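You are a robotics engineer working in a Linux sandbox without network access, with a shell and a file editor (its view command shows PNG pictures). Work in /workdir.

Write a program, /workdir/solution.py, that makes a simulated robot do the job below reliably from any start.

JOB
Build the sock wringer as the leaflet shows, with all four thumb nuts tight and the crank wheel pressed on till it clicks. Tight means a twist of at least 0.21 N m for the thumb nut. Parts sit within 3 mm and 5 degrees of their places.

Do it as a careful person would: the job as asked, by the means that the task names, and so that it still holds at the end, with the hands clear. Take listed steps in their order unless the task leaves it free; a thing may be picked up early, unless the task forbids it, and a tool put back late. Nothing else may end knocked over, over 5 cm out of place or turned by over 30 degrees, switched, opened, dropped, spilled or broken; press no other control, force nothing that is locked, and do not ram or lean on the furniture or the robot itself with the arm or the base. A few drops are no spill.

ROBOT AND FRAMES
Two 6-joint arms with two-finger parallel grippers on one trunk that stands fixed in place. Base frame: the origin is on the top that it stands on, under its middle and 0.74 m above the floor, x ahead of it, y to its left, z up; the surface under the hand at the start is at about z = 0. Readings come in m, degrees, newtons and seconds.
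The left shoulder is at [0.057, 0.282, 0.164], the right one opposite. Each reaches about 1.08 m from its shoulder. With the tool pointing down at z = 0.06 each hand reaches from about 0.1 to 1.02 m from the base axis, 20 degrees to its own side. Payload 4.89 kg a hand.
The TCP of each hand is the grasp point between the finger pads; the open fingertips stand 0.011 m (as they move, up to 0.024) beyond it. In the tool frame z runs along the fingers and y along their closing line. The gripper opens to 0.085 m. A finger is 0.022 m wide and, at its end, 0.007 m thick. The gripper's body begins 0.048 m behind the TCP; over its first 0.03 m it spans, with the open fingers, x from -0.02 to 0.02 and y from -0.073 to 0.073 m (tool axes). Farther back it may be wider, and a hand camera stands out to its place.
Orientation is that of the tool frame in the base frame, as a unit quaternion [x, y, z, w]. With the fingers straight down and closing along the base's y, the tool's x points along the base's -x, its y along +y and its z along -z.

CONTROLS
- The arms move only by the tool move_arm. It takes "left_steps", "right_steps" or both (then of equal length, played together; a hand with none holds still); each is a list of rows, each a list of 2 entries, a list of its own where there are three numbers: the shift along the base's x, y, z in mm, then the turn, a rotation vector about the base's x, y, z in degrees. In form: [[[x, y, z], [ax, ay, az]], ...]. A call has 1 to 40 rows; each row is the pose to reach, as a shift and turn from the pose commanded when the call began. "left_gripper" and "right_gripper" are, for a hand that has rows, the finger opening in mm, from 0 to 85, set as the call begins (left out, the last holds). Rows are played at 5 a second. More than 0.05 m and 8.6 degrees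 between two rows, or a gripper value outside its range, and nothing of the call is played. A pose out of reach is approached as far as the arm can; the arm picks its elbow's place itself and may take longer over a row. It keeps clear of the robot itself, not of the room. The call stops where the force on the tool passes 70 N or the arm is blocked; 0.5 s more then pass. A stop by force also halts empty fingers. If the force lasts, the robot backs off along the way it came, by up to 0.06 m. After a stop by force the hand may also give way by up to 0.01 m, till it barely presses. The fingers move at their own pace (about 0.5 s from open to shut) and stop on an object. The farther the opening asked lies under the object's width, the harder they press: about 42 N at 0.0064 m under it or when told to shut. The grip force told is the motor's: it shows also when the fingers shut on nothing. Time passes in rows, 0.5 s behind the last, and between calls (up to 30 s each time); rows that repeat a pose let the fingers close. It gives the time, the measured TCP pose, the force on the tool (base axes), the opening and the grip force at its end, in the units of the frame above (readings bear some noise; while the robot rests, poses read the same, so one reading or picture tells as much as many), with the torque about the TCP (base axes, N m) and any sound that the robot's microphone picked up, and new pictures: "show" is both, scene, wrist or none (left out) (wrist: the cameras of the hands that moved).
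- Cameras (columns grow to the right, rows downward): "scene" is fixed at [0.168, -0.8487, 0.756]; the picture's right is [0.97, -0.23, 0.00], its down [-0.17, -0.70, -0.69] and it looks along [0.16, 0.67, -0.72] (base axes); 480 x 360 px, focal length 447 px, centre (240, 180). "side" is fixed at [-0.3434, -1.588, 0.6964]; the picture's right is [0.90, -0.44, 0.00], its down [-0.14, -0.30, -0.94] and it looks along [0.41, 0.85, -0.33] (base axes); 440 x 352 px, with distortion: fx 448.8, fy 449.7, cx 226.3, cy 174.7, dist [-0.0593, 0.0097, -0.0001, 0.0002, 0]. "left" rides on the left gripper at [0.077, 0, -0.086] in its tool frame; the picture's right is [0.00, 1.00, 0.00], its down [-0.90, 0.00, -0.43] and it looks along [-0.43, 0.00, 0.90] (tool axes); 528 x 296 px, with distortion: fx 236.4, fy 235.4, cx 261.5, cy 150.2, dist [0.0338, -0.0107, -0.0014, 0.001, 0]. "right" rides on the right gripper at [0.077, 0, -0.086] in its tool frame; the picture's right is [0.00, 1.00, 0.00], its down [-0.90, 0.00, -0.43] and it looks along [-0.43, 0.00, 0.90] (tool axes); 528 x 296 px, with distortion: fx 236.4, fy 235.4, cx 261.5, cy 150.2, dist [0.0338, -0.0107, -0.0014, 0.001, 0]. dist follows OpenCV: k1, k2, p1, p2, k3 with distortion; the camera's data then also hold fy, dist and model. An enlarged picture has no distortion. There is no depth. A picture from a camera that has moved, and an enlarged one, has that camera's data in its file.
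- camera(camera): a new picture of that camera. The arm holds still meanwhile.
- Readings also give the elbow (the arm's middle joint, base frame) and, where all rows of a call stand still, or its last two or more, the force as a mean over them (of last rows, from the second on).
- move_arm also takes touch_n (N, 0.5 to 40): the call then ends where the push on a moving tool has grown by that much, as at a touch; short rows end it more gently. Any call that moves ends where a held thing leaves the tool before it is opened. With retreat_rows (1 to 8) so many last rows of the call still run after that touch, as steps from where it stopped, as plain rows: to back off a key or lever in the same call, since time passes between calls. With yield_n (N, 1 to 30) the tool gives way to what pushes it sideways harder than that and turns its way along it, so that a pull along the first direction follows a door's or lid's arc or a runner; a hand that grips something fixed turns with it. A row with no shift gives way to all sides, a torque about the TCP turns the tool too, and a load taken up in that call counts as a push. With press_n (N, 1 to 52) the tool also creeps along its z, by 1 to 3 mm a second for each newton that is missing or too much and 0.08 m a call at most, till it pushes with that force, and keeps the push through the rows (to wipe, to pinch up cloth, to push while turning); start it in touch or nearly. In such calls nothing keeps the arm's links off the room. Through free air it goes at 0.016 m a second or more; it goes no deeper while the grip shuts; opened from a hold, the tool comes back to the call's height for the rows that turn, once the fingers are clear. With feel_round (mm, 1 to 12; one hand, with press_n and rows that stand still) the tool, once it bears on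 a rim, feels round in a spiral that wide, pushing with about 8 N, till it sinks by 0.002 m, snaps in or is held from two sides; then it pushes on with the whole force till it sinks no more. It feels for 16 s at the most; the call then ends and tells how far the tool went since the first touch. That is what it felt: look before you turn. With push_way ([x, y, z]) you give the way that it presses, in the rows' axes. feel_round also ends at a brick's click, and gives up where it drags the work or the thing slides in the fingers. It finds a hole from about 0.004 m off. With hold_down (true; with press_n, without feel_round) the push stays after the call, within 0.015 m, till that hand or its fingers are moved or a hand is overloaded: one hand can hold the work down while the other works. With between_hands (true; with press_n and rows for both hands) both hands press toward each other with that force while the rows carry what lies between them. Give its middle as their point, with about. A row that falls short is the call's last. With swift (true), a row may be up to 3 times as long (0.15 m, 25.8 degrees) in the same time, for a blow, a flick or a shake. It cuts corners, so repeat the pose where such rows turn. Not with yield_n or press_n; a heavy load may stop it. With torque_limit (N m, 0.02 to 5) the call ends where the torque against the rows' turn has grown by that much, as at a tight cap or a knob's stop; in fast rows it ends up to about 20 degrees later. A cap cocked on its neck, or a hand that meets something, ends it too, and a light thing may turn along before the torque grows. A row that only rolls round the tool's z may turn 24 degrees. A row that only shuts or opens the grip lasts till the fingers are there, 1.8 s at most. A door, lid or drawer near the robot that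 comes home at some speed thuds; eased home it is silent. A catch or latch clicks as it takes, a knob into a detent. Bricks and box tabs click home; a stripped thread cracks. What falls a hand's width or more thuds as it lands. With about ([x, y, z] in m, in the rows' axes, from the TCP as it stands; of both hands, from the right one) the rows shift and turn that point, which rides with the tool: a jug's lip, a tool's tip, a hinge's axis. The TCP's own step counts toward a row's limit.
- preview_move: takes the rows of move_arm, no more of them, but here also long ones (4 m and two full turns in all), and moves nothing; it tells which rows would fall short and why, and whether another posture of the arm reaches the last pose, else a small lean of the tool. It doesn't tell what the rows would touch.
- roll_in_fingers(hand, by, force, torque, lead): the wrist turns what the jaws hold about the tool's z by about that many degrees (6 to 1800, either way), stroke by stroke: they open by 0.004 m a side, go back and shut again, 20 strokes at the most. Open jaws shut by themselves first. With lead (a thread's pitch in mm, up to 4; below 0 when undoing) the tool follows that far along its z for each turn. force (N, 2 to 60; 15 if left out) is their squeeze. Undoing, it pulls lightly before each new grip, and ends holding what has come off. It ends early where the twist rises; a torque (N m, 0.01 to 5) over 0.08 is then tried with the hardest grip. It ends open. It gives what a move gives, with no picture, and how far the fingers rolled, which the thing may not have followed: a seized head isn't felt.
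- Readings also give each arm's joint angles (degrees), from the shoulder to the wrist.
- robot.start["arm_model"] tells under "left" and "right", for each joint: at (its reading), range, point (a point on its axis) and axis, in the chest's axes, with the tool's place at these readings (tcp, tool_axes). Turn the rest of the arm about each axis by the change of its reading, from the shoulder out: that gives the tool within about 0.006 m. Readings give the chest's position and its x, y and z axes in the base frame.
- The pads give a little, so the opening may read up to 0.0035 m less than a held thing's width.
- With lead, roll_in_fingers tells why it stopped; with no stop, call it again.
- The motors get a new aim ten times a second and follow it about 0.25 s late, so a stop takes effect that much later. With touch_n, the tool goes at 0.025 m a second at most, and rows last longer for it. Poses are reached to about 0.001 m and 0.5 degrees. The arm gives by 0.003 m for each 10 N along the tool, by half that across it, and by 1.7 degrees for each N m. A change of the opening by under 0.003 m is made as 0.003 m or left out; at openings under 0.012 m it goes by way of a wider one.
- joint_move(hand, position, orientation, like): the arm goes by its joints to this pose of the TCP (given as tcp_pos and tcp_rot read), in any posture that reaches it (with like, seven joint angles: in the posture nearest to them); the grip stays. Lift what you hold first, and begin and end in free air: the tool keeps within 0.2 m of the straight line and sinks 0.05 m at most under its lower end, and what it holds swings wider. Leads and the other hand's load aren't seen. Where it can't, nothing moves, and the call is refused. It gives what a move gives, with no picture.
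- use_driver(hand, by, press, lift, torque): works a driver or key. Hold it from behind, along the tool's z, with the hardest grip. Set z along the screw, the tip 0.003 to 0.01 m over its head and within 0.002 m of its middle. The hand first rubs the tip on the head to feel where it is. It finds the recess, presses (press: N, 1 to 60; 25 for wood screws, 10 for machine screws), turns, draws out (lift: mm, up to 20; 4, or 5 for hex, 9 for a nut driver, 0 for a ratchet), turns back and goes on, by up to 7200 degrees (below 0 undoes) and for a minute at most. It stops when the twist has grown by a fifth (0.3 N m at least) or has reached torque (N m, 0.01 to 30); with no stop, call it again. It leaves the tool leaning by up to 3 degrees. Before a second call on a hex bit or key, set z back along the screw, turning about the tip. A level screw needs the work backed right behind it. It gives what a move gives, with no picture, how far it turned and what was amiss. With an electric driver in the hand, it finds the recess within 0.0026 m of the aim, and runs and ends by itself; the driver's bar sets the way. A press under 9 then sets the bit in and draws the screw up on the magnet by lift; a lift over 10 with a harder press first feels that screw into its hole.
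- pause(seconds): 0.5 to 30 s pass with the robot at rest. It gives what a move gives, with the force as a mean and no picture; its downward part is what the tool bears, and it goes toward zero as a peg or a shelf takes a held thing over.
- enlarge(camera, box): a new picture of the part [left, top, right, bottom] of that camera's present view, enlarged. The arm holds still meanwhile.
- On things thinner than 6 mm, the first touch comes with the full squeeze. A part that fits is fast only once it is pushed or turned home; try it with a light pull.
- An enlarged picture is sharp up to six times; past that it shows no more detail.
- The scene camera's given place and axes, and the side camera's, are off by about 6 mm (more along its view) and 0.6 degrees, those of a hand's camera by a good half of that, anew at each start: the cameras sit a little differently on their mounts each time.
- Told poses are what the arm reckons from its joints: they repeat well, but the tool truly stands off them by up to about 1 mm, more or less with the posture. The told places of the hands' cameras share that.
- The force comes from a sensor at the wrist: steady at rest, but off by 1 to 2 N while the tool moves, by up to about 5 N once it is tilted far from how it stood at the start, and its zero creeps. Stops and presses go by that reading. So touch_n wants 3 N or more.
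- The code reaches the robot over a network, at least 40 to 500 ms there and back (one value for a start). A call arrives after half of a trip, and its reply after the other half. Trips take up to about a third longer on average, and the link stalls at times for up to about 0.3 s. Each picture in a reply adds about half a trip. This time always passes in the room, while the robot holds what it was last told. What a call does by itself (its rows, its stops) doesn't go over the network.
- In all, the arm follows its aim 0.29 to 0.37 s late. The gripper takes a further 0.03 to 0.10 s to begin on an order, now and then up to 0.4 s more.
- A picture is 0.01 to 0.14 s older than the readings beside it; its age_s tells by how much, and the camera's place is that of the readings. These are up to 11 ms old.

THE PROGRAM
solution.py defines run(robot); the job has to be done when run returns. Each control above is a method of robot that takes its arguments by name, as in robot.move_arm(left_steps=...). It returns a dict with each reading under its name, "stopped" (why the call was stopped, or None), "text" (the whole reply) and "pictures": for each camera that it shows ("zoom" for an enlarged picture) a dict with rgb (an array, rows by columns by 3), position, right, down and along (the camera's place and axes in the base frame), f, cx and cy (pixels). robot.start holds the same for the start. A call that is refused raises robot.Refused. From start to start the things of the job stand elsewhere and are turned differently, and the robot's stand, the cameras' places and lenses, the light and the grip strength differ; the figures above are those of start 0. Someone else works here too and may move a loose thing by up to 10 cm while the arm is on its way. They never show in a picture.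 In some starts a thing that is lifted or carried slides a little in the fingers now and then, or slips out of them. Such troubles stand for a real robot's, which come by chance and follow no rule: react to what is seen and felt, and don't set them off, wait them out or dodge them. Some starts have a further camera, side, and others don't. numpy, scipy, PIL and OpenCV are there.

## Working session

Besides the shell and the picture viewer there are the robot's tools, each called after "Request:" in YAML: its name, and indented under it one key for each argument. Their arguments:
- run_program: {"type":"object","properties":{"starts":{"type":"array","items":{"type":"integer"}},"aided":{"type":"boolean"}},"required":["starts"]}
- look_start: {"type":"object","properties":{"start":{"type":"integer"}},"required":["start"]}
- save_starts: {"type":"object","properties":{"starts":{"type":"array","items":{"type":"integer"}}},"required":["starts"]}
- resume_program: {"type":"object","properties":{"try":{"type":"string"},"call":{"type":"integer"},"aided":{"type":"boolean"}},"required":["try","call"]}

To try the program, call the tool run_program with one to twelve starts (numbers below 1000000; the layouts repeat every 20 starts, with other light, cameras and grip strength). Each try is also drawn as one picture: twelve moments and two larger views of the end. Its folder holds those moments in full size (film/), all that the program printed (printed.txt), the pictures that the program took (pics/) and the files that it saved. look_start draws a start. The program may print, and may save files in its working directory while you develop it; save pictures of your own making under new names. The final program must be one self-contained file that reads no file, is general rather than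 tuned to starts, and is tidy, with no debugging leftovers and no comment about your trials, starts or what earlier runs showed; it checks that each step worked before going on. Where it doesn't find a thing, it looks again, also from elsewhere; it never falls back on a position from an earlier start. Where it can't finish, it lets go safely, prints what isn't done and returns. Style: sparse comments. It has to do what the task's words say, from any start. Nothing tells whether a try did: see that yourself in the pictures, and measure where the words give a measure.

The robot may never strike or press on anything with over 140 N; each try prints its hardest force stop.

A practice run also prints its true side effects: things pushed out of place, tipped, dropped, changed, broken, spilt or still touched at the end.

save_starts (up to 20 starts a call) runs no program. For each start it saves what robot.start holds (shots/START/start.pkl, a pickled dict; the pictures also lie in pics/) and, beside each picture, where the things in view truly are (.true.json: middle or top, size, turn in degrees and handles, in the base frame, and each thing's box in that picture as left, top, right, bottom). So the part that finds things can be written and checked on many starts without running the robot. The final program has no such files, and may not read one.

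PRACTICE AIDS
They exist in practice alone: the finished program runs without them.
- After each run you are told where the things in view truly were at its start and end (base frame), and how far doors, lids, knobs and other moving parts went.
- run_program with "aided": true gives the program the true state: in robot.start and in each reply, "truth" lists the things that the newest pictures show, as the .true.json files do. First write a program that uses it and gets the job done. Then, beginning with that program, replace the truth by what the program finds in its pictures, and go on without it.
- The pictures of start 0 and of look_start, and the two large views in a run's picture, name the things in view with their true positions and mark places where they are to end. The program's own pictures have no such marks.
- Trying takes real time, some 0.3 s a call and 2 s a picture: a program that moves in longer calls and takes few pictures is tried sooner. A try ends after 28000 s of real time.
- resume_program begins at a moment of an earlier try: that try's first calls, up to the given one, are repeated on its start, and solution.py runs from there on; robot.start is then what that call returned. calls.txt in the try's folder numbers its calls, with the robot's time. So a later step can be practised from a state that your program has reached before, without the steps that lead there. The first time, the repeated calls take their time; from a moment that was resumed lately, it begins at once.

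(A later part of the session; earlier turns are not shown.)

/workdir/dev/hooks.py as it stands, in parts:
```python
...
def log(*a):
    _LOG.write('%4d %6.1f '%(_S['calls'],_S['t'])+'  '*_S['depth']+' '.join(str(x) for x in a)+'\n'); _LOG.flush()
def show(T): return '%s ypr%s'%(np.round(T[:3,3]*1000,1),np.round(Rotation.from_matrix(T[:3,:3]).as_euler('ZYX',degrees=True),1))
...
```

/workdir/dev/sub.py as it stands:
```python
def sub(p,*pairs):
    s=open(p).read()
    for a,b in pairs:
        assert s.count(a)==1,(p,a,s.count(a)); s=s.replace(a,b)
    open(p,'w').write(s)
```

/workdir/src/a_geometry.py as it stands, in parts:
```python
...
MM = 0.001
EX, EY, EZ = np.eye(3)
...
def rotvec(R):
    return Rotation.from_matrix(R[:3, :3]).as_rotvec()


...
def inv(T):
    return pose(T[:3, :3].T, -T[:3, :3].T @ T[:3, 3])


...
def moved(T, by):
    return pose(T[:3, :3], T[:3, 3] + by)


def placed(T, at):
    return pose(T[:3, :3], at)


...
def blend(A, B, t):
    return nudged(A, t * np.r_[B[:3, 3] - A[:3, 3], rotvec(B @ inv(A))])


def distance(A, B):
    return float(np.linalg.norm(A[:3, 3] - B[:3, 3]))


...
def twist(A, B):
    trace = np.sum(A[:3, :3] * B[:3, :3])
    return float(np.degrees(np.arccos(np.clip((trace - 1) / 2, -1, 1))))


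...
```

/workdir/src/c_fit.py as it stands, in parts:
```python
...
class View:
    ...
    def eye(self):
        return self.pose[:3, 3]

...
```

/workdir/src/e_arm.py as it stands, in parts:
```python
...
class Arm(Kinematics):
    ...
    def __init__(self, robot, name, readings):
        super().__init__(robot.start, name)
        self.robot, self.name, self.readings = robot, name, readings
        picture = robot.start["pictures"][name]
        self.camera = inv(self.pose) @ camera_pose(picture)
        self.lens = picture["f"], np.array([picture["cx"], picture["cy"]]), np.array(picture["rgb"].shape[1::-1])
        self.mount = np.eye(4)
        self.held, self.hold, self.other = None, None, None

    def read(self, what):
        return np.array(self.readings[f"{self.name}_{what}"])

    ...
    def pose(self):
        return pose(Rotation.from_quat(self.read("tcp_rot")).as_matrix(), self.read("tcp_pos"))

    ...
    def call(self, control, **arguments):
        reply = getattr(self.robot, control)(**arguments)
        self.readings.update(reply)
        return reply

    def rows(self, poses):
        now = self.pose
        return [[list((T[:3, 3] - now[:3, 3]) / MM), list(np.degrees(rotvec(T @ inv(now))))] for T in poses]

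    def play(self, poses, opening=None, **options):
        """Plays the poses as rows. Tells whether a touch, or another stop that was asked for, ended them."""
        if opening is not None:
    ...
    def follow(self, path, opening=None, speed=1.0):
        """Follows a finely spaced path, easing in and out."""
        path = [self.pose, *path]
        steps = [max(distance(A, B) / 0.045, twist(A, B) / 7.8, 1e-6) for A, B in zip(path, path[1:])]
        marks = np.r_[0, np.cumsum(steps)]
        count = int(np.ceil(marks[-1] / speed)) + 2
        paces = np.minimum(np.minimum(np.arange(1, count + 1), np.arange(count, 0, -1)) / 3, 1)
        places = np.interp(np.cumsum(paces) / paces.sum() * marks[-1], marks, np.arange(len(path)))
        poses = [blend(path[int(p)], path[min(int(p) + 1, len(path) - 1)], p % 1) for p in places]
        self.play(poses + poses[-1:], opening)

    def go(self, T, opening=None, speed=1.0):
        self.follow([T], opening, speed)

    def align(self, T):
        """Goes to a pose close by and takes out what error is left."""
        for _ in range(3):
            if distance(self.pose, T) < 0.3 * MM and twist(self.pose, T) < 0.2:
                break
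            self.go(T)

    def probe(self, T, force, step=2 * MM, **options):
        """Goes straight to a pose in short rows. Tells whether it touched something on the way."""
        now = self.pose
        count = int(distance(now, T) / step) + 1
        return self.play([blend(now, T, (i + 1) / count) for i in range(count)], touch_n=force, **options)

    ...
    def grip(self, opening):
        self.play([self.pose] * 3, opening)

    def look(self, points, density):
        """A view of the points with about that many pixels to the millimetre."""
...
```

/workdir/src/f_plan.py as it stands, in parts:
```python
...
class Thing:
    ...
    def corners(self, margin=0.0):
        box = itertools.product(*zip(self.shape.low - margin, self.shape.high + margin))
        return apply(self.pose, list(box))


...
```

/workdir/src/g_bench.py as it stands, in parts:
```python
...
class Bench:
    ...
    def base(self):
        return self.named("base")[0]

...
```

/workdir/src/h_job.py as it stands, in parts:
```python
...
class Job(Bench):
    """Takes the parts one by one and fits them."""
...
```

```bash
cd /workdir; cat src/h_job.py; cat dev/hooks.py dev/config.py dev/build.py dev/lib.py dev/t33.py dev/ov.py dev/lg.sh
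```

```text
# ---------------------------------------------------------------- the job

def seats(places, z, R=np.eye(4)):
    return [placed(R, np.array([x, y, z]) * MM) for x, y in places]


ENDS = [(-STUD_X, 0), (STUD_X, 0)]
STUDS = [(-STUD_X, -STUD_Y), (STUD_X, STUD_Y), (-STUD_X, STUD_Y), (STUD_X, -STUD_Y)]
ACROSS, ALONG = turn(EZ, 90), turn(EY, 90)
STEPS = [("drip tray", "tray", seats([(0, 0)], 21)),
         ("lower blocks", "block", seats(ENDS, 34.5, ACROSS)),
         ("lower roller", "lower roller", seats([(0, 0)], 46, ALONG)),
         ("upper blocks", "block", seats(ENDS, 71.5, ACROSS)),
         ("drive roller", "drive roller", seats([(0, 0)], 83, ALONG)),
         ("keeper plates", "plate", seats(ENDS, 95, ACROSS)),
         ("springs", "spring", seats(STUDS, 108)),
         ("bridge", "bridge", seats([(0, 0)], 121)),
         ("thumb nuts", "nut", seats(STUDS, 133.5))]
THREADED = ("block", "plate", "spring", "bridge")
# How else than upright a part may be put down, with the effort of righting it from there.
STANCES = {"block": [(turn(EX, 90), 6.5), (turn(EX, -90), 6.5), (turn(EY, 90), 6), (turn(EY, -90), 6)]}


class Job(Bench):
    """Takes the parts one by one and fits them."""

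    def vacant(self, places):
        taken = [t.seat for t in self.things if t.seat is not None]
        return [seat for seat in places if all(distance(seat, other) > 0.005 for other in taken)]

    def goals(self, name, places):
        goals = []
        for seat in self.vacant(places):
            T = self.base.pose @ seat
            rise = (STUD_TOP + 12) * MM - apply(T, SHAPES[name].cloud)[:, 2].min()
            turns = likenesses(name)
            if name == "drive roller":
                turns = turns + [turn(EY, 180) @ same for same in turns]
            goals += [Target(T @ same, -EZ, rise, True, lean=40 if "roller" in name else 15) for same in turns]
        return goals

    def stagings(self, part):
        targets = []
        stances = [] if "roller" in part.name else [(same, 0) for same in likenesses(part.name) if same[0, 0] > 0.99]
        for rank, (x, y, _) in enumerate(self.spots(part)):
            for (stance, effort), yaw in itertools.product(stances + STANCES.get(part.name, []), range(0, 360, 30)):
                T = resting(part.shape, turn(EZ, yaw) @ stance, x, y, self.ground(x, y))
                targets.append(Target(T, -EZ, 0.05, cost=2.5 + effort + 0.15 * rank, upright=not effort))
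        return targets

    def choose(self, parts, places, held=None):
        """The part that is easiest to bring to one of the places, with its first move."""
        goals = self.goals(parts[0].name, places)
        planners = [Planner(self.arms.values(), part, self.things, goals) for part in parts]
        options = [(p.part, p.transfer(p.part.pose, goals, held)) for p in planners]
        if not any(move and move.cost < 3.5 for _, move in options):
            options += [(p.part, p.transfer(p.part.pose, self.stagings(p.part), held)) for p in planners]
        return min((option for option in options if option[1]), key=lambda option: option[1].cost, default=(None, None))

    def approach(self, part, move, places):
        """Brings a hand over a part and makes sure of its pose. Gives the move that suits it then."""
        arm, views = move.arm, []
        self.park(arm.other)
        hover = part.pose @ move.grasp.pose @ shift(z=-HOVER)
        sides = [moved(hover, 0.03 * EZ) @ shift(y=side * 0.08) for side in (1, -1)]
        for T in sorted(sides, key=lambda T: distance(T, arm.pose)):
            if not views:
                with suppress(Blocked):
                    self.travel(arm, T, move.opening)
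                    views.append(arm.look(part.corners(0.008), self.density(part)))
        for _ in range(4):
            grasp = part.pose @ move.grasp.pose
            self.travel(arm, grasp @ shift(z=-HOVER), move.opening, [grasp])
            views.append(arm.look(part.corners(0.008), self.density(part)))
            if not self.inspect(part, views):
                self.things.remove(part)
                return None
            for _ in range(10):
                _, move = self.choose([part], places)
                if move is None or move.arm is not arm:
                    return None
                grasp = part.pose @ move.grasp.pose
                if twist(grasp, arm.pose) > 40 or arm.reaches(grasp):
                    break
                part.refused.append((arm, grasp))
            if distance(grasp @ shift(z=-HOVER), arm.pose) < 0.03 and twist(grasp, arm.pose) < 16:
                return move
        return None

    @staticmethod
    def density(part):
        return float(np.clip(0.16 / part.shape.reach, 2.4, 6))

    def take(self, part, move):
        arm, grasp = move.arm, part.pose @ move.grasp.pose
        arm.go(grasp @ shift(z=-0.05), move.opening)
        arm.align(grasp @ shift(z=-0.05))
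        if arm.probe(grasp, 7, 4 * MM):
            arm.go(arm.pose @ shift(z=-0.08))
            raise Failure(f"the hand met something on its way to the {part.name}")
        arm.grip(move.grasp.width - (0.003 if part.name == "tray" else 0.008))
        if abs(arm.opening - move.grasp.width + MM) > 3.5 * MM:
            arm.grip(move.opening)
            arm.go(arm.pose @ shift(z=-HOVER))
            raise Failure(f"the {part.name} was not gripped")
        arm.held, arm.hold = part, inv(arm.pose) @ part.pose
        lifted = moved(arm.pose, LIFT * EZ)
        arm.follow([lifted, lifted @ shift(z=-0.045)], speed=0.4)
        part.pose = arm.pose @ arm.hold
        return True

    def check_hold(self, arm, width):
        """Measures how the part sits in the fingers."""
        part = arm.held
        part.pose = arm.pose @ arm.hold
        if arm.opening > width - 4.5 * MM:
            view = arm.look(part.corners(0.005), 1.5 * self.density(part))
            snug = stiffness((1, 0.3, 1), (0.2, 0.5, 0.2), arm.pose)
            fitted = fit(part.shape, part.pose, [view], prior=snug)
            if fitted.support > 0.25:
                part.pose, arm.hold = fitted.pose, inv(arm.pose) @ fitted.pose
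                return
        arm.held = None
        self.things.remove(part)
        raise Failure(f"the {part.name} slipped out")

    def put(self, move, places):
        """Carries the held part to its target and lets go of it there."""
        arm, part, width = move.arm, move.arm.held, move.grasp.width
        target = move.target
        for _ in range(4):
            T = target.pose @ inv(arm.hold)
            self.travel(arm, moved(T, -target.rise * target.way), then=[T])
            self.check_hold(arm, width)
            if target.final:
                seat = inv(self.base.pose) @ target.pose
                self.sight_base(arm)
                target.pose = self.base.pose @ seat
            T = target.pose @ inv(arm.hold)
            arm.align(moved(T, -target.rise * target.way))
            if part.name == "nut" and target.final:
                return self.screw(arm, part, seat, T)
            end = moved(T, -move.drop * target.way)
            if target.final and part.name in THREADED:
                self.thread(arm, end)
            if distance(arm.pose, end) < 0.008 or not arm.probe(placed(arm.pose, (*arm.pose[:2, 3], end[2, 3] + 0.006)), 12, 4 * MM):
                arm.probe(placed(arm.pose, (*arm.pose[:2, 3], end[2, 3] - (0 if move.drop else 0.003))), 4, 1.5 * MM)
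            if (end[:3, 3] - arm.pose[:3, 3]) @ target.way < 2.5 * MM:
                break
            arm.go(moved(T, -target.rise * target.way), speed=0.3)
        else:
            raise Failure(f"the {part.name} did not go down")
        arm.grip(move.release)
        arm.held, part.pose = None, levelled(part.name, target.pose)
        arm.go(arm.pose @ shift(z=-HOVER), speed=0.5)
        if target.final:
            part.seat = seat
            self.verify(arm, part)

    def thread(self, arm, end):
        """Gets the held part past the studs' tips and the step under their threads."""
        def bottom():
            return apply(arm.pose @ arm.hold, arm.held.shape.cloud)[:, 2].min() - self.base.pose[2, 3]

        for height in (STUD_TOP + 1, LEDGE + 3, LEDGE - 5):
            if arm.probe(moved(end, (arm.pose[2, 3] - end[2, 3] + height * MM - bottom()) * EZ), 5, 2.5 * MM):
                break
            log('at', height, diff(arm.pose, end, arm.pose))
        for yaw in (0, 0, 0.7, -1.4, 0.7):
            if bottom() < (LEDGE - 3) * MM:
                return
            log('bottom', bottom(), diff(arm.pose, end, arm.pose))
            if yaw:
                arm.go(placed(turn(EZ, yaw) @ arm.pose, arm.pose[:3, 3] + MM * EZ))
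            arm.play([arm.pose] * 3, press_n=7, feel_round=2 if bottom() < (LEDGE + 4) * MM else 4, push_way=[0, 0, -1])

    def verify(self, arm, part):
        view = arm.look(part.corners(0.008), self.density(part))
        fitted = fit(part.shape, part.pose, [view], self.others(part))
        return fitted

    def screw(self, arm, part, seat, T):
        raise SystemExit

    def fit_parts(self, name, places):
        for _ in range(8 * len(places)):
            if not self.vacant(places):
                return
            if not any(t.loose for t in self.named(name)):
                self.search([name], STATIONS + FURTHER)
            parts = [t for t in self.named(name) if t.loose]
            if not parts:
                raise Failure(f"no {name} was found")
            part, move = self.choose(parts, places)
            if move is None:
                raise Failure(f"no way to take the {name} was found")
            move = self.approach(part, move, places)
            if move and self.take(part, move):
                self.put(move, places)
        raise Failure(f"the {name} could not be fitted")


def run(robot):
    job = Job(robot)
    job.survey()
    for title, name, places in STEPS:
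        job.fit_parts(name, places)

# ---- development hooks (not part of the final program)
import pickle, time, sys, os, traceback, warnings
warnings.filterwarnings("ignore",message="Gimbal")
np.set_printoptions(precision=4,suppress=True,linewidth=200)
_LOG=open('log.txt','a'); _S=dict(calls=0,t=0.0,views=0,job=None,depth=0)
def log(*a):
    _LOG.write('%4d %6.1f '%(_S['calls'],_S['t'])+'  '*_S['depth']+' '.join(str(x) for x in a)+'\n'); _LOG.flush()
def show(T): return '%s ypr%s'%(np.round(T[:3,3]*1000,1),np.round(Rotation.from_matrix(T[:3,:3]).as_euler('ZYX',degrees=True),1))
def diff(A,B,axes=None):
    R=np.eye(3) if axes is None else axes[:3,:3]
    return 'd%s r%s'%(np.round((A[:3,3]-B[:3,3])@R*1000,2),np.round(np.degrees(rotvec(A@inv(B)))@R,2))
_SN={id(s):n for n,s in SHAPES.items()}
class _Robot:
    def __init__(s,r): s.r=r; s.start=r.start; s.Refused=r.Refused
    def __getattr__(s,n):
        f=getattr(s.r,n)
        def g(**k):
            try: r=f(**k)
            except s.r.Refused as e: log('REFUSED',n,e); raise
            _S['calls']+=1; _S['t']=r.get('time_s',_S['t'])
            if n=='preview_move':
                if 'short' in r['text']: log('preview',r['text'][:300])
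            elif n!='enlarge' and not (n=='pause' and k['seconds']==0.5):
                h=k.get('hand') or ('left' if 'left_steps' in k else 'right')
                opts={a:(b if not isinstance(b,float) else round(b,2)) for a,b in k.items() if 'steps' not in a}
                if n!='move_arm' or r['stopped'] or 'out of reach' in r['text'] or set(opts)-{h+'_gripper'} or opts and opts[h+'_gripper']<r[h+'_opening']*1000-1:
                    log('>',n,h,len(k.get(h+'_steps',[])),opts,'p',np.round(np.array(r[h+'_tcp_pos'])*1000,1),'F',r[h+'_wrist_force'],'M',r[h+'_wrist_torque'],'o',r[h+'_opening'],r[h+'_grasp_force'],'|',r['stopped'] or '')
                extra=[l for l in r['text'].split('\n') if not any(l.startswith(p) for p in ('time_s','left_','right_','chest'))]
                if extra and (n!='move_arm' or len(extra)>1 or 'reach' in extra[0] or r['stopped']): log('  text:',' / '.join(extra)[:500])
            return r
        return g
def _brief(x):
    if isinstance(x,Thing): return x.name+show(x.pose)
    if isinstance(x,Arm): return x.name
    if isinstance(x,Move): return 'Move(%s w%.0f o%.0f rel%.0f drop%.0f cost%.2f %s lean%.0f at %s)'%(x.arm.name,x.grasp.width*1000,x.opening*1000,x.release*1000,x.drop*1000,x.cost,'final' if x.target.final else 'stage',tilt(x.target.pose@x.grasp.pose),show(x.target.pose))
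    if isinstance(x,Fit): return 'Fit(%.2f/%.2f n%d %s)'%(x.support,x.colour,x.count,show(x.pose))
    if isinstance(x,np.ndarray) and x.shape==(4,4): return show(x)
    if isinstance(x,(tuple,list)): return '['+', '.join(_brief(y) for y in x)+']' if x and isinstance(x[0],(Thing,Fit,str)) else '..'
    if isinstance(x,(str,float,int,bool,np.bool_)) or x is None: return str(x)
    return '.'
def _trace(cls,name,enter=True):
    f=getattr(cls,name)
    def g(self,*a,**k):
        if enter: log(name,*map(_brief,a)); _S['depth']+=1
        t=time.process_time()
        try: r=f(self,*a,**k)
        except Failure as e: log('!!',name,type(e).__name__,e); raise
        finally:
            if enter: _S['depth']-=1
        if not enter or r is not None: log(name,'->',_brief(r),'%.1fs'%(time.process_time()-t))
        return r
    setattr(cls,name,g)
for _n in TRACE_IN:
    if hasattr(Job,_n): _trace(Job,_n)
for _n in TRACE_OUT:
    if hasattr(Job,_n): _trace(Job,_n,False)
_travel=Bench.travel
def _t(self,arm,T,*a,**k):
    try: return _travel(self,arm,T,*a,**k)
    except Failure as e: log('!! travel',arm.name,show(T),e); raise
Bench.travel=_t
def _state(job):
    return dict(things=[(t.name,t.pose,t.seat) for t in job.things],arms={n:dict(mount=a.mount,hold=a.hold,held=job.things.index(a.held) if a.held in job.things else None) for n,a in job.arms.items()},
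                readings={k:v for k,v in job.arms['left'].readings.items() if k not in('pictures','truth')},calls=_S['calls'])
_look=Arm.look
def _l(self,points,density):
    v=_look(self,points,density); _S['views']+=1; v.index=_S['views']; os.makedirs('v',exist_ok=True)
    pickle.dump(dict(png=cv2.imencode('.png',v.rgb)[1],f=v.f,centre=v.centre,told=v.pose@inv(self.mount),arm=self.name,tool=self.pose,opening=self.opening,state=_state(_S['job']),why=sys._getframe(1).f_code.co_name),open('v/%03d.pkl'%v.index,'wb'))
    return v
Arm.look=_l
_fit=fit
def fit(shape,start,views,*a,**k):
    r=_fit(shape,start,views,*a,**k); who=sys._getframe(1).f_code.co_name
    if who not in ('refine','find_pads','<genexpr>','settled'):
        tool=inv(inv(views[-1].covers[0][1])) if 'hold' in who else None
        log('fit',who,_SN[id(shape)],[v.index for v in views],'sup %.2f n%d'%(r.support,r.count),diff(r.pose,start,tool))
    return r
_refine=refine
def refine(kind,T,views,others,*a,**k):
    r=_refine(kind,T,views,others,*a,**k); who=sys._getframe(1).f_code.co_name
    if who!='detect': log('refine',who,_SN[id(kind.shape)],[v.index for v in views],_brief(r),diff(r.pose,T))
    return r
_detect=detect
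def detect(name,views,*a,**k):
    t=time.process_time(); r=_detect(name,views,*a,**k); log('detect',name,[v.index for v in views],'%.1fs'%(time.process_time()-t),_brief(r)); return r
_find_pads=find_pads
def find_pads(view,tool):
    f=_find_pads(view,tool); log('pads',diff(inv(view.pose)@tool@inv(f.pose)@view.pose,np.eye(4)),round(f.support,2)); return f
_init=Job.__init__
def _i(self,robot):
    if RESUME:
        st=pickle.load(open(RESUME,'rb')); first=pickle.load(open(os.path.dirname(RESUME)+'/start.pkl','rb')); now=robot.start
        robot.start=first; _init(self,robot); rd=self.arms['left'].readings; rd.update(st['readings']); rd.update({k:v for k,v in now.items() if k in st['readings']})
        self.things=[Thing(*t) for t in st['things']]; _S['calls']=st['calls']
        for n,a in st['arms'].items():
            A=self.arms[n]; A.mount=a['mount']; A.hold=a['hold']; A.held=None if a['held'] is None else self.things[a['held']]
        self.survey=lambda:None; pickle.dump(first,open('start.pkl','wb'))
    else:
        _init(self,robot); pickle.dump(robot.start,open('start.pkl','wb'))
    _S['job']=self
Job.__init__=_i
def checkpoint():
    if _S.get('saved')!=_S['calls']:
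        _S['saved']=_S['calls']; pickle.dump(_state(_S['job']),open('cp%04d.pkl'%_S['calls'],'wb')); log('== checkpoint',_S['calls'])
def _cp(name):
    f=getattr(Job,name)
    def g(self,*a,**k):
        if not any(x.held for x in self.arms.values()): checkpoint()
        return f(self,*a,**k)
    setattr(Job,name,g)
for _n in CHECKPOINTS:
    if hasattr(Job,_n): _cp(_n)
_run=run
def run(robot):
    t=time.time()
    try: _run(_Robot(robot))
    except SystemExit: log('exit')
    except Exception as e:
        log(traceback.format_exc()); print('CRASH',repr(e),traceback.format_exc().split('\n')[-4].strip())
    if _S['job']: checkpoint()
    print('calls',_S['calls'],'sim %.0f real %.0f cpu %.0f'%(_S['t'],time.time()-t,time.process_time()))
TRACE_IN=['fit_parts','approach','take','put','screw','search','press_crank','recover']
TRACE_OUT=['choose','inspect']
CHECKPOINTS=['approach','fit_parts','fit_crank']
"""build.py [final] | [resume=path] [extra=file]"""
import glob,sys
args=dict((a.split('=')+[1])[:2] for a in sys.argv[1:])
text='\n'.join(open(f).read() for f in sorted(glob.glob('/workdir/src/*.py')))
if 'final' not in args:
    if 'extra' in args: text+='\n'+open(args['extra']).read()
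    text+='\nRESUME=%r\n'%args.get('resume')+open('/workdir/dev/config.py').read()+open('/workdir/dev/hooks.py').read()
compile(text,'solution.py','exec')
open('/workdir/solution.py','w').write(text)
print(len(text.split('\n')),'lines')
import glob,pickle,os,sys,time
os.environ.setdefault('OMP_NUM_THREADS','1');os.environ.setdefault('OPENBLAS_NUM_THREADS','1')
for _f in sorted(glob.glob('/workdir/src/*.py')): exec(compile(open(_f).read(),_f,'exec'))
from PIL import Image
np.set_printoptions(precision=4,suppress=True,linewidth=160)
def load(f): return pickle.load(open(f,'rb'))
def draw(view,items,scale=2,others=(),crop=None,gamma=0.8):
    im=cv2.resize(view.rgb,None,fx=scale,fy=scale,interpolation=cv2.INTER_CUBIC)
    im=(255*(im/255.)**gamma).astype('u1')
    for it in items:
        shape,T=it[:2]; col=it[2] if len(it)>2 else (0,255,255)
        _,px,n,w=view.outline(shape,T,[o for o in others if o[1] is not T])
        for p,nn in zip(px,n):
            q=(p+0.5)*scale-0.5; t=np.array([nn[1],-nn[0]])*1.5
            cv2.line(im,tuple(((q-t)*16).astype(int)),tuple(((q+t)*16).astype(int)),col,1,cv2.LINE_AA,4)
    return im
def sheet(ims,out,cols=2,labels=None):
    w=max(i.shape[1] for i in ims);h=max(i.shape[0] for i in ims)
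    W=np.zeros((h*((len(ims)+cols-1)//cols),w*cols,3),'u1')
    for k,im in enumerate(ims):
        im=np.ascontiguousarray(im)
        if labels: cv2.putText(im,str(labels[k]),(3,14),0,0.5,(255,255,0),1,cv2.LINE_AA)
        W[(k//cols)*h:(k//cols)*h+im.shape[0],(k%cols)*w:(k%cols)*w+im.shape[1]]=im
    Image.fromarray(W).save(out)
def show(T): return '%s ypr%s'%(np.round(T[:3,3]*1000,2),np.round(Rotation.from_matrix(T[:3,:3]).as_euler('ZYX',degrees=True),2))

def survey_views(s):
    S=load(f'/workdir/data/survey{s}.pkl')['views']; out=[]
    for i in range(0,24,6):
        r=S[i]['reading']; h=S[i]['hand']; T=pose(Rotation.from_quat(r[h+'_tcp_rot']).as_matrix(),r[h+'_tcp_pos'])
        out.append(View(S[i:i+6],np.eye(4),[(hand_shape(85,True),T)]))
    return out,S[0]['truth']
NAMES={'wringer base':'base','bearing block':'block','rubber spring':'spring','keeper plate':'plate','lower roller':'lower roller','drive roller':'drive roller','top bridge':'bridge','drip tray':'tray','thumb nut':'nut','crank wheel':'crank','roller board':'roller board'}
def rview(run,i,mount=None):
    """(view, record) of a recorded look"""
    d=load(glob.glob(f'/workdir/runs/{run}*/v/{i:03d}.pkl')[0]); v=View.__new__(View)
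    v.rgb=cv2.imdecode(d['png'],1); v.f=d['f']; v.centre=d['centre']; v.told=d['told']; v.blurs={}; v.index=i
    st=load(glob.glob(f'/workdir/runs/{run}*/start.pkl')[0]); a=d['arm']
    d['tool']=v.told@inv(inv(pose(Rotation.from_quat(st[a+'_tcp_rot']).as_matrix(),st[a+'_tcp_pos']))@camera_pose(st['pictures'][a]))
    v.pose=v.told@(d['state']['arms'][d['arm']]['mount'] if mount is None else mount); v.covers=[(hand_shape(round(d['opening']/MM),True),d['tool'])]
    return v,d
def rothers(d): return [(SHAPES[n],T) for n,T,_ in d['state']['things']]
exec(open('/workdir/dev/lib.py').read())
class R: pass
def job_at(run,cp=None):
    d=glob.glob(f'/workdir/runs/{run}*')[0]; r=R(); r.start=load(d+'/start.pkl'); job=Job(r)
    st=load(sorted(glob.glob(d+'/cp*.pkl'))[-1] if cp is None else d+'/cp%04d.pkl'%cp); job.arms['left'].readings.update(st['readings']); job.things=[Thing(*t) for t in st['things']]
    for n,a in st['arms'].items(): job.arms[n].mount=a['mount']
    return job
def brief(x): return None if x is None else 'Move(%s w%.0f o%.0f rel%.0f drop%.0f cost%.2f %s lean%.0f)'%(x.arm.name,x.grasp.width*1000,x.opening*1000,x.release*1000,x.drop*1000,x.cost,'final' if x.target.final else 'stage',tilt(x.target.pose@x.grasp.pose))
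if __name__=='__main__':
  for run,cp in (('019_start3',198),('019_start8',162),('018_start12',None)):
    job=job_at(run,cp)
    for name,k in (('lower roller',2),('drive roller',4)):
        t=time.time(); part,m=job.choose(job.named(name),STEPS[k][2]); 
        if m is None: print(run,name,None); continue
        T=part.pose@m.grasp.pose; print(run,name,brief(m),T[:3,2],'gap %.3f'%body_gap(m.arm.links(m.arm.joints(T))),m.arm.joints(T).round(),'%.1fs'%(time.time()-t))
"""ov.py RUN scale ids... : overlay of the believed scene after each look (state taken from the next look if there is one)"""
exec(open('/workdir/dev/lib.py').read())
run=sys.argv[1]; sc=float(sys.argv[2]); ims=[]
for a in sys.argv[3:]:
    v,d=rview(run,int(a.rstrip('+-')))
    if a.endswith('+'): d=rview(run,int(a[:-1])+1)[1]
    O=rothers(d)
    im=draw(v,[] if a.endswith('-') else O,max(1,round(sc)),O)
    ims.append(im if sc>=1 else cv2.resize(im,None,fx=sc,fy=sc,interpolation=cv2.INTER_AREA))
sheet(ims,'/workdir/pics/a.png',max(1,1500//max(i.shape[1] for i in ims)),sys.argv[3:])
#!/bin/bash
# lg.sh RUN [pattern] : the log without tracebacks
grep -v '^ *File\|^    [a-z~^ ]*[~^]\|^    [a-z]\|^$' /workdir/runs/$1*/log.txt | sed 's/ypr//g; s/  */ /g; s/\[ /[/g; s/ \]/]/g' | cut -c1-${W:-220}
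```

```bash
cd /workdir; cat dev/sub.py; python3 - <<'E'
exec(open('dev/sub.py').read())
sub('src/e_arm.py',
('''        self.mount = np.eye(4)
        self.held,''','''        self.mount, self.aim = np.eye(4), self.pose
        self.held,'''),
('''        now = self.pose
        return [[list((T[:3, 3] - now[:3, 3]) / MM), list(np.degrees(rotvec(T @ inv(now))))] for T in poses]
''','''        return [[list((T[:3, 3] - self.aim[:3, 3]) / MM), list(np.degrees(rotvec(T @ inv(self.aim))))] for T in poses]
'''),
('''            now = self.pose
            count = next((i for i, T in enumerate(poses) if i == 40 or twist(T, now) > 150), len(poses))
            reply = self.call("move_arm", **{f"{self.name}_steps": self.rows(poses[:count])}, **options)
            poses = poses[count:]
''','''            count = next((i for i, T in enumerate(poses) if i == 40 or twist(T, self.aim) > 150), len(poses))
            reply = self.call("move_arm", **{f"{self.name}_steps": self.rows(poses[:count])}, **options)
            self.aim, poses = poses[count - 1], poses[count:]
            if reply["stopped"] or "out of reach" in reply["text"] or "press_n" in options:
                self.aim = self.pose
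'''),
('path = [self.pose, *path]','path = [self.aim, *path]'),
('''        """Goes to a pose close by and takes out what error is left."""
        for _ in range(3):
            if distance(self.pose, T) < 0.3 * MM and twist(self.pose, T) < 0.2:
                break
            self.go(T)
''','''        """Goes to a pose close by and takes out any error that is more than the joints' play."""
        self.go(T)
        if distance(self.pose, T) > 0.7 * MM or twist(self.pose, T) > 0.6:
            self.aim = self.pose if twist(self.pose, T) > 0.6 else placed(self.aim, self.pose[:3, 3])
            self.go(T)
'''),
('''        now = self.pose
        count = int(distance(now, T) / step) + 1
        return self.play([blend(now, T,''','''        count = int(distance(self.aim, T) / step) + 1
        return self.play([blend(self.aim, T,'''),
('self.play([self.pose] * 3, opening)','self.play([self.aim] * 3, opening)'))
E
cat > dev/x6.py <<'E'
def run(robot):
    job=Job(robot); arm=next(a for a in job.arms.values() if a.held); part=arm.held
    def st(l): log(l,'nut in base',show(inv(job.base.pose)@arm.pose@arm.hold),'F',arm.read('wrist_force'),'M',arm.read('wrist_torque'),'q',arm.angles,'o',arm.opening)
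    st('start'); log('hold',show(arm.hold))
    t=arm.probe(moved(arm.aim,-0.03*EZ),4,1.5*MM); st('touch %s'%t)
    arm.play([arm.aim]*3,press_n=5,feel_round=2,push_way=[0,0,-1]); st('feel')
    arm.look(part.corners(0.02),6)
    for k in range(5):
        r=arm.call('roll_in_fingers',hand=arm.name,by=1800 if k else 180,force=15,torque=0.3,lead=1); arm.aim=arm.pose; st('roll'); log(r['text']); log({k:v for k,v in r.items() if not k.startswith(('left','right','chest','text'))})
        arm.look(part.corners(0.03),6)
        if r['stopped']: break
E
python3 dev/build.py resume=/workdir/runs/021_start8/cp0614.pkl extra=dev/x6.py; ls runs/021_start8/
```

```text
def sub(p,*pairs):
    s=open(p).read()
    for a,b in pairs:
        assert s.count(a)==1,(p,a,s.count(a)); s=s.replace(a,b)
    open(p,'w').write(s)
1908 lines
calls.txt
cp0048.pkl
cp0099.pkl
cp0139.pkl
cp0177.pkl
cp0212.pkl
cp0251.pkl
cp0289.pkl
cp0327.pkl
cp0363.pkl
cp0400.pkl
cp0436.pkl
cp0472.pkl
cp0509.pkl
cp0545.pkl
cp0585.pkl
cp0614.pkl
film
film.png
log.txt
pics
printed.txt
solution.py
start.pkl
v
```

Request:
resume_program:
  try: "021_start8"
  call: 614

```text
start 8: the program ran to its end; ended at 1054 s after 36 calls; force stops 0; side effects: none; picture: runs/023_start8/film.png
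truly, at the start (base frame, m): wringer base middle [0.368, -0.097, 0.069], turned 69.0 degrees; bearing block middle [0.453, 0.321, 0.027], turned -97.0 degrees; rubber spring middle [0.301, 0.317, 0.016], turned 118.0 degrees; bearing block middle [0.417, 0.227, 0.027], turned 83.0 degrees; rubber spring middle [0.493, 0.254, 0.016], turned 164.0 degrees; bearing block middle [0.445, 0.178, 0.027], turned -90.0 degrees; rubber spring middle [0.483, 0.071, 0.008], turned 144.0 degrees; bearing block middle [0.422, 0.081, 0.027], turned 139.0 degrees; rubber spring middle [0.279, 0.118, 0.016], turned -90.0 degrees; keeper plate middle [0.322, 0.235, 0.013], turned -104.0 degrees; keeper plate middle [0.345, 0.145, 0.013], turned 0.0 degrees; lower roller middle [0.222, -0.375, 0.026], turned 180.0 degrees; drive roller middle [0.29, -0.383, 0.026], turned 180.0 degrees; top bridge middle [0.378, -0.375, 0.019], turned -90.0 degrees; drip tray middle [0.477, -0.335, 0.013], turned -90.0 degrees; thumb nut middle [0.241, 0.287, 0.016], turned 66.0 degrees
truly, at the end (base frame, m): wringer base middle [0.368, -0.097, 0.069], turned 69.0 degrees; bearing block middle [0.396, -0.022, 0.035], turned -111.0 degrees; rubber spring middle [0.424, -0.032, 0.108], turned 79.0 degrees; bearing block middle [0.339, -0.172, 0.034], turned 69.0 degrees; rubber spring middle [0.37, -0.012, 0.108], turned 78.0 degrees; bearing block middle [0.339, -0.172, 0.071], turned -111.0 degrees; rubber spring middle [0.311, -0.161, 0.108], turned -177.0 degrees; bearing block middle [0.396, -0.021, 0.072], turned 69.0 degrees; rubber spring middle [0.366, -0.182, 0.108], turned -156.0 degrees; keeper plate middle [0.396, -0.021, 0.095], turned -111.0 degrees; keeper plate middle [0.339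, -0.171, 0.095], turned -112.0 degrees; lower roller middle [0.367, -0.097, 0.046], turned -21.0 degrees; drive roller middle [0.365, -0.104, 0.083], turned 159.0 degrees; top bridge middle [0.368, -0.097, 0.127], turned -111.0 degrees; drip tray middle [0.368, -0.096, 0.023], turned -111.0 degrees; thumb nut middle [0.241, 0.287, 0.016], turned 66.0 degrees
calls 650 sim 1054 real 610 cpu 2
```

```bash
cd /workdir; W=700 dev/lg.sh 023 | grep -v '^left_\|^right_\|^chest\|^time'; python3 dev/ov.py 023 1 1- 2- 3-
```

```text
 614 0.0 start nut in base [-80.5 -28.3 158.2] [-105.1 0.2 -0.2] F [0.7 0.2 0.1] M [-0.02 0.11 0.01] q [51.7 26.5 81.8 108.4 90.2 -29.8] o 0.0272
 614 0.0 hold [-0.2 0.3 20.6] [134.6 -0.3 179.7]
 615 877.6 > move_arm left 20 {'touch_n': 4} p [366.3 -182.4 159.8] F [0.3, 0.6, 0.7] M [-0.06, 0.05, 0.03] o 0.0272 32.5 | stopped in row 15 (left hand): the force on the tool changed by as much as was asked; the commanded pose now lies on the row's line, as far along as the tool got
 615 877.6 text: left joints allow a turn about the tool's z of: [140.0, -200.0] / stopped in row 15 (left hand): the force on the tool changed by as much as was asked; the commanded pose now lies on the row's line, as far along as the tool got
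 615 877.6 touch True nut in base [-80.7 -28.8 139.] [-105.1 0.2 -0.2] F [0.3 0.6 0.7] M [-0.06 0.05 0.03] q [51.7 27.4 83.4 110.9 90.2 -29.8] o 0.0272
 616 881.3 > move_arm left 3 {'press_n': 5, 'feel_round': 2, 'push_way': [0, 0, -1]} p [366.3 -182.4 159.8] F [0.1, 0.8, 1.3] M [-0.06, 0.09, 0.02] o 0.0272 32.1 | stopped in row 3 (left hand): it sank and bears again, or is held from two sides; the commanded pose is now the measured one
 616 881.3 text: left joints allow a turn about the tool's z of: [140.0, -200.0] / the left tool went since the first touch: [0.0, 0.0, 0.0] / stopped in row 3 (left hand): it sank and bears again, or is held from two sides; the commanded pose is now the measured one
 616 881.3 feel nut in base [-80.7 -28.8 139.] [-105.1 0.2 -0.2] F [0.1 0.8 1.3] M [-0.06 0.09 0.02] q [51.7 27.4 83.4 110.9 90.1 -29.8] o 0.0272
 622 900.7 > roll_in_fingers left 0 {'hand': 'left', 'by': 180, 'force': 15, 'torque': 0.3, 'lead': 1} p [366. -182.2 159.3] F [0.4, 0.5, 0.6] M [-0.07, 0.05, 0.0] o 0.0411 0.0 | 
 622 900.7 text: fingers rolled: 180.0 / strokes: 3
 622 900.7 roll nut in base [-80.7 -28.6 138.5] [-105.4 -0.2 -0.2] F [0.4 0.5 0.6] M [-0.07 0.05 0.] q [51.7 27.3 83.8 111.5 90.2 -30.2] o 0.0411
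 622 900.7 time_s: 900.7
fingers rolled: 180.0
strokes: 3
 622 900.7 {'stopped': None, 'time_s': 900.7, 'fingers rolled': 180.0, 'strokes': 3, 'pictures': {}}
 633 964.5 > roll_in_fingers left 0 {'hand': 'left', 'by': 1800, 'force': 15, 'torque': 0.3, 'lead': 1} p [366.2 -181.5 156.7] F [0.4, 0.1, 0.6] M [0.0, 0.05, 0.01] o 0.0411 0.0 | 
 633 964.5 text: fingers rolled: 1020.0 / strokes: 7
 633 964.5 roll nut in base [-80.4 -27.6 135.9] [135.1 -0.6 -0.2] F [0.4 0.1 0.6] M [0. 0.05 0.01] q [51.3 27.5 83.8 111.1 89.1 -150.3] o 0.0411
 633 964.5 time_s: 964.5
fingers rolled: 1020.0
strokes: 7
 633 964.5 {'stopped': None, 'time_s': 964.5, 'fingers rolled': 1020.0, 'strokes': 7, 'pictures': {}}
 639 1028.9 > roll_in_fingers left 0 {'hand': 'left', 'by': 1800, 'force': 15, 'torque': 0.3, 'lead': 1} p [365.8 -181.9 154.4] F [0.8, 0.0, 0.5] M [0.02, 0.12, 0.01] o 0.0411 0.1 | 
 639 1028.9 text: fingers rolled: 900.0 / strokes: 6
 639 1028.9 roll nut in base [-80.7 -27.4 133.6] [134.5 -0.2 -0.4] F [0.8 0. 0.5] M [0.02 0.12 0.01] q [51.5 27.7 83.7 111.2 89.6 -150.6] o 0.0411
 639 1028.9 time_s: 1028.9
fingers rolled: 900.0
strokes: 6
 639 1028.9 {'stopped': None, 'time_s': 1028.9, 'fingers rolled': 900.0, 'strokes': 6, 'pictures': {}}
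 645 1052.5 > roll_in_fingers left 0 {'hand': 'left', 'by': 1800, 'force': 15, 'torque': 0.3, 'lead': 1} p [365.3 -181.8 154.1] F [0.4, -0.3, 0.5] M [0.05, 0.06, 0.0] o 0.0411 0.0 | the twist at the wrist rose to the torque asked for
 645 1052.5 text: fingers rolled: 82.0 / strokes: 3 / stopped: the twist at the wrist rose to the torque asked for
 645 1052.5 roll nut in base [-80.8 -27.5 133.3] [-133.1 0.2 -0.6] F [0.4 -0.3 0.5] M [0.05 0.06 0.] q [51.5 27.6 84.1 111.7 89.6 -58.1] o 0.0411
 645 1052.5 time_s: 1052.5
fingers rolled: 82.0
strokes: 3
stopped: the twist at the wrist rose to the torque asked for
 645 1052.5 {'stopped': 'the twist at the wrist rose to the torque asked for', 'time_s': 1052.5, 'fingers rolled': 82.0, 'strokes': 3, 'pictures': {}}
 650 1053.6 == checkpoint 650
```

View /workdir/runs/023_start8/film.png

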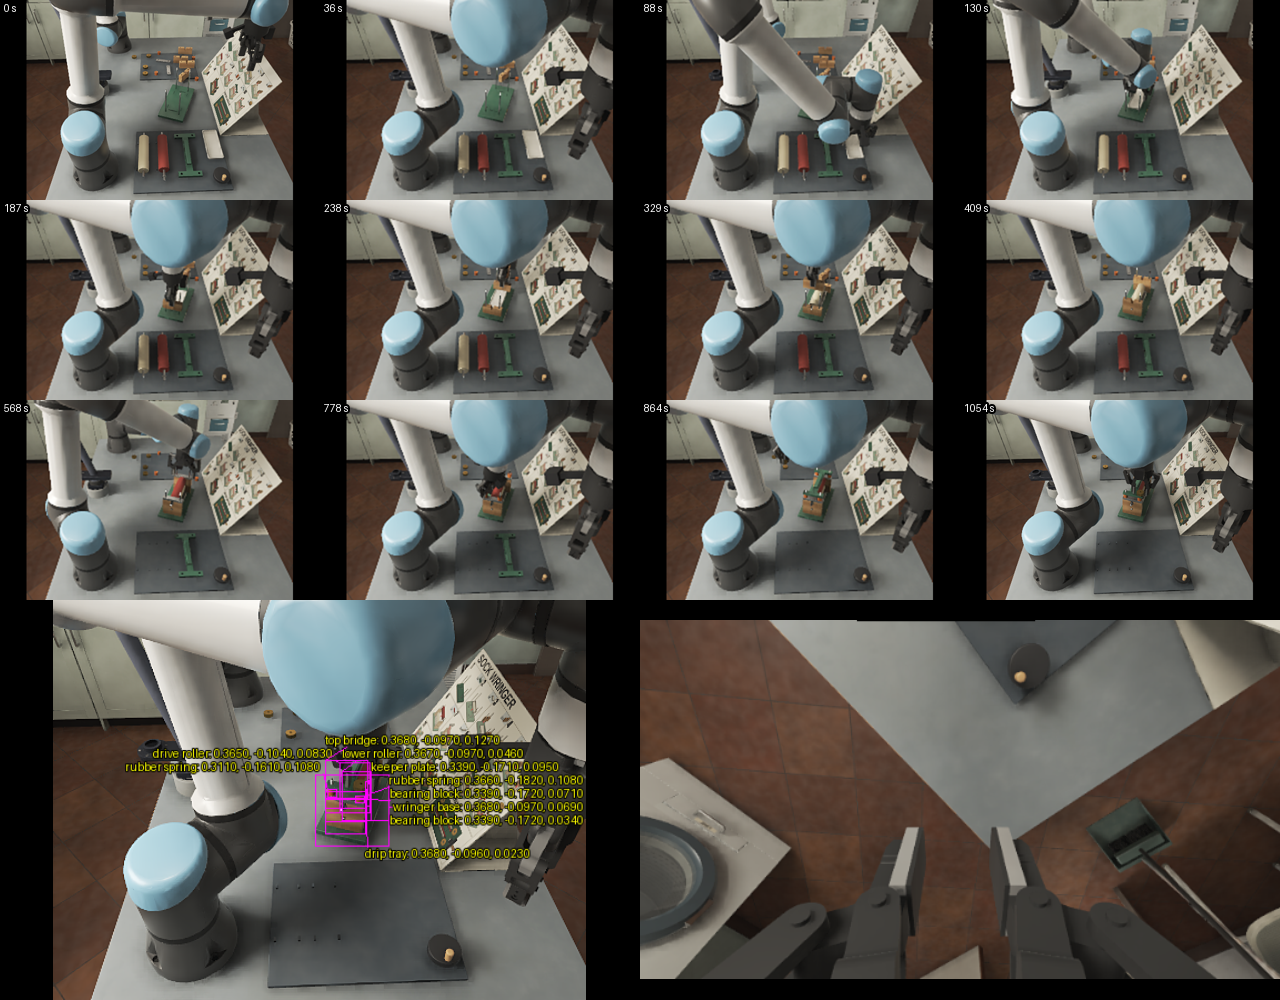

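```bash
cd /workdir; cat runs/023*/printed.txt; ls runs/023*/; tail -8 runs/023*/calls.txt | cut -c1-200
```

```text
calls 650 sim 1054 real 610 cpu 2
calls.txt
cp0650.pkl
film
film.png
log.txt
pics
printed.txt
solution.py
start.pkl
v
643 1030.1 s enlarge
644 1030.2 s enlarge
645 1052.5 s roll_in_fingers
646 1053.6 s pause
647 1053.6 s enlarge
648 1053.7 s enlarge
649 1053.8 s enlarge
650 1053.8 s enlarge
```

```bash
cd /workdir; python3 dev/ov.py 023 0.5 1- 2- 3- 5-
```

```text
(no output)
```

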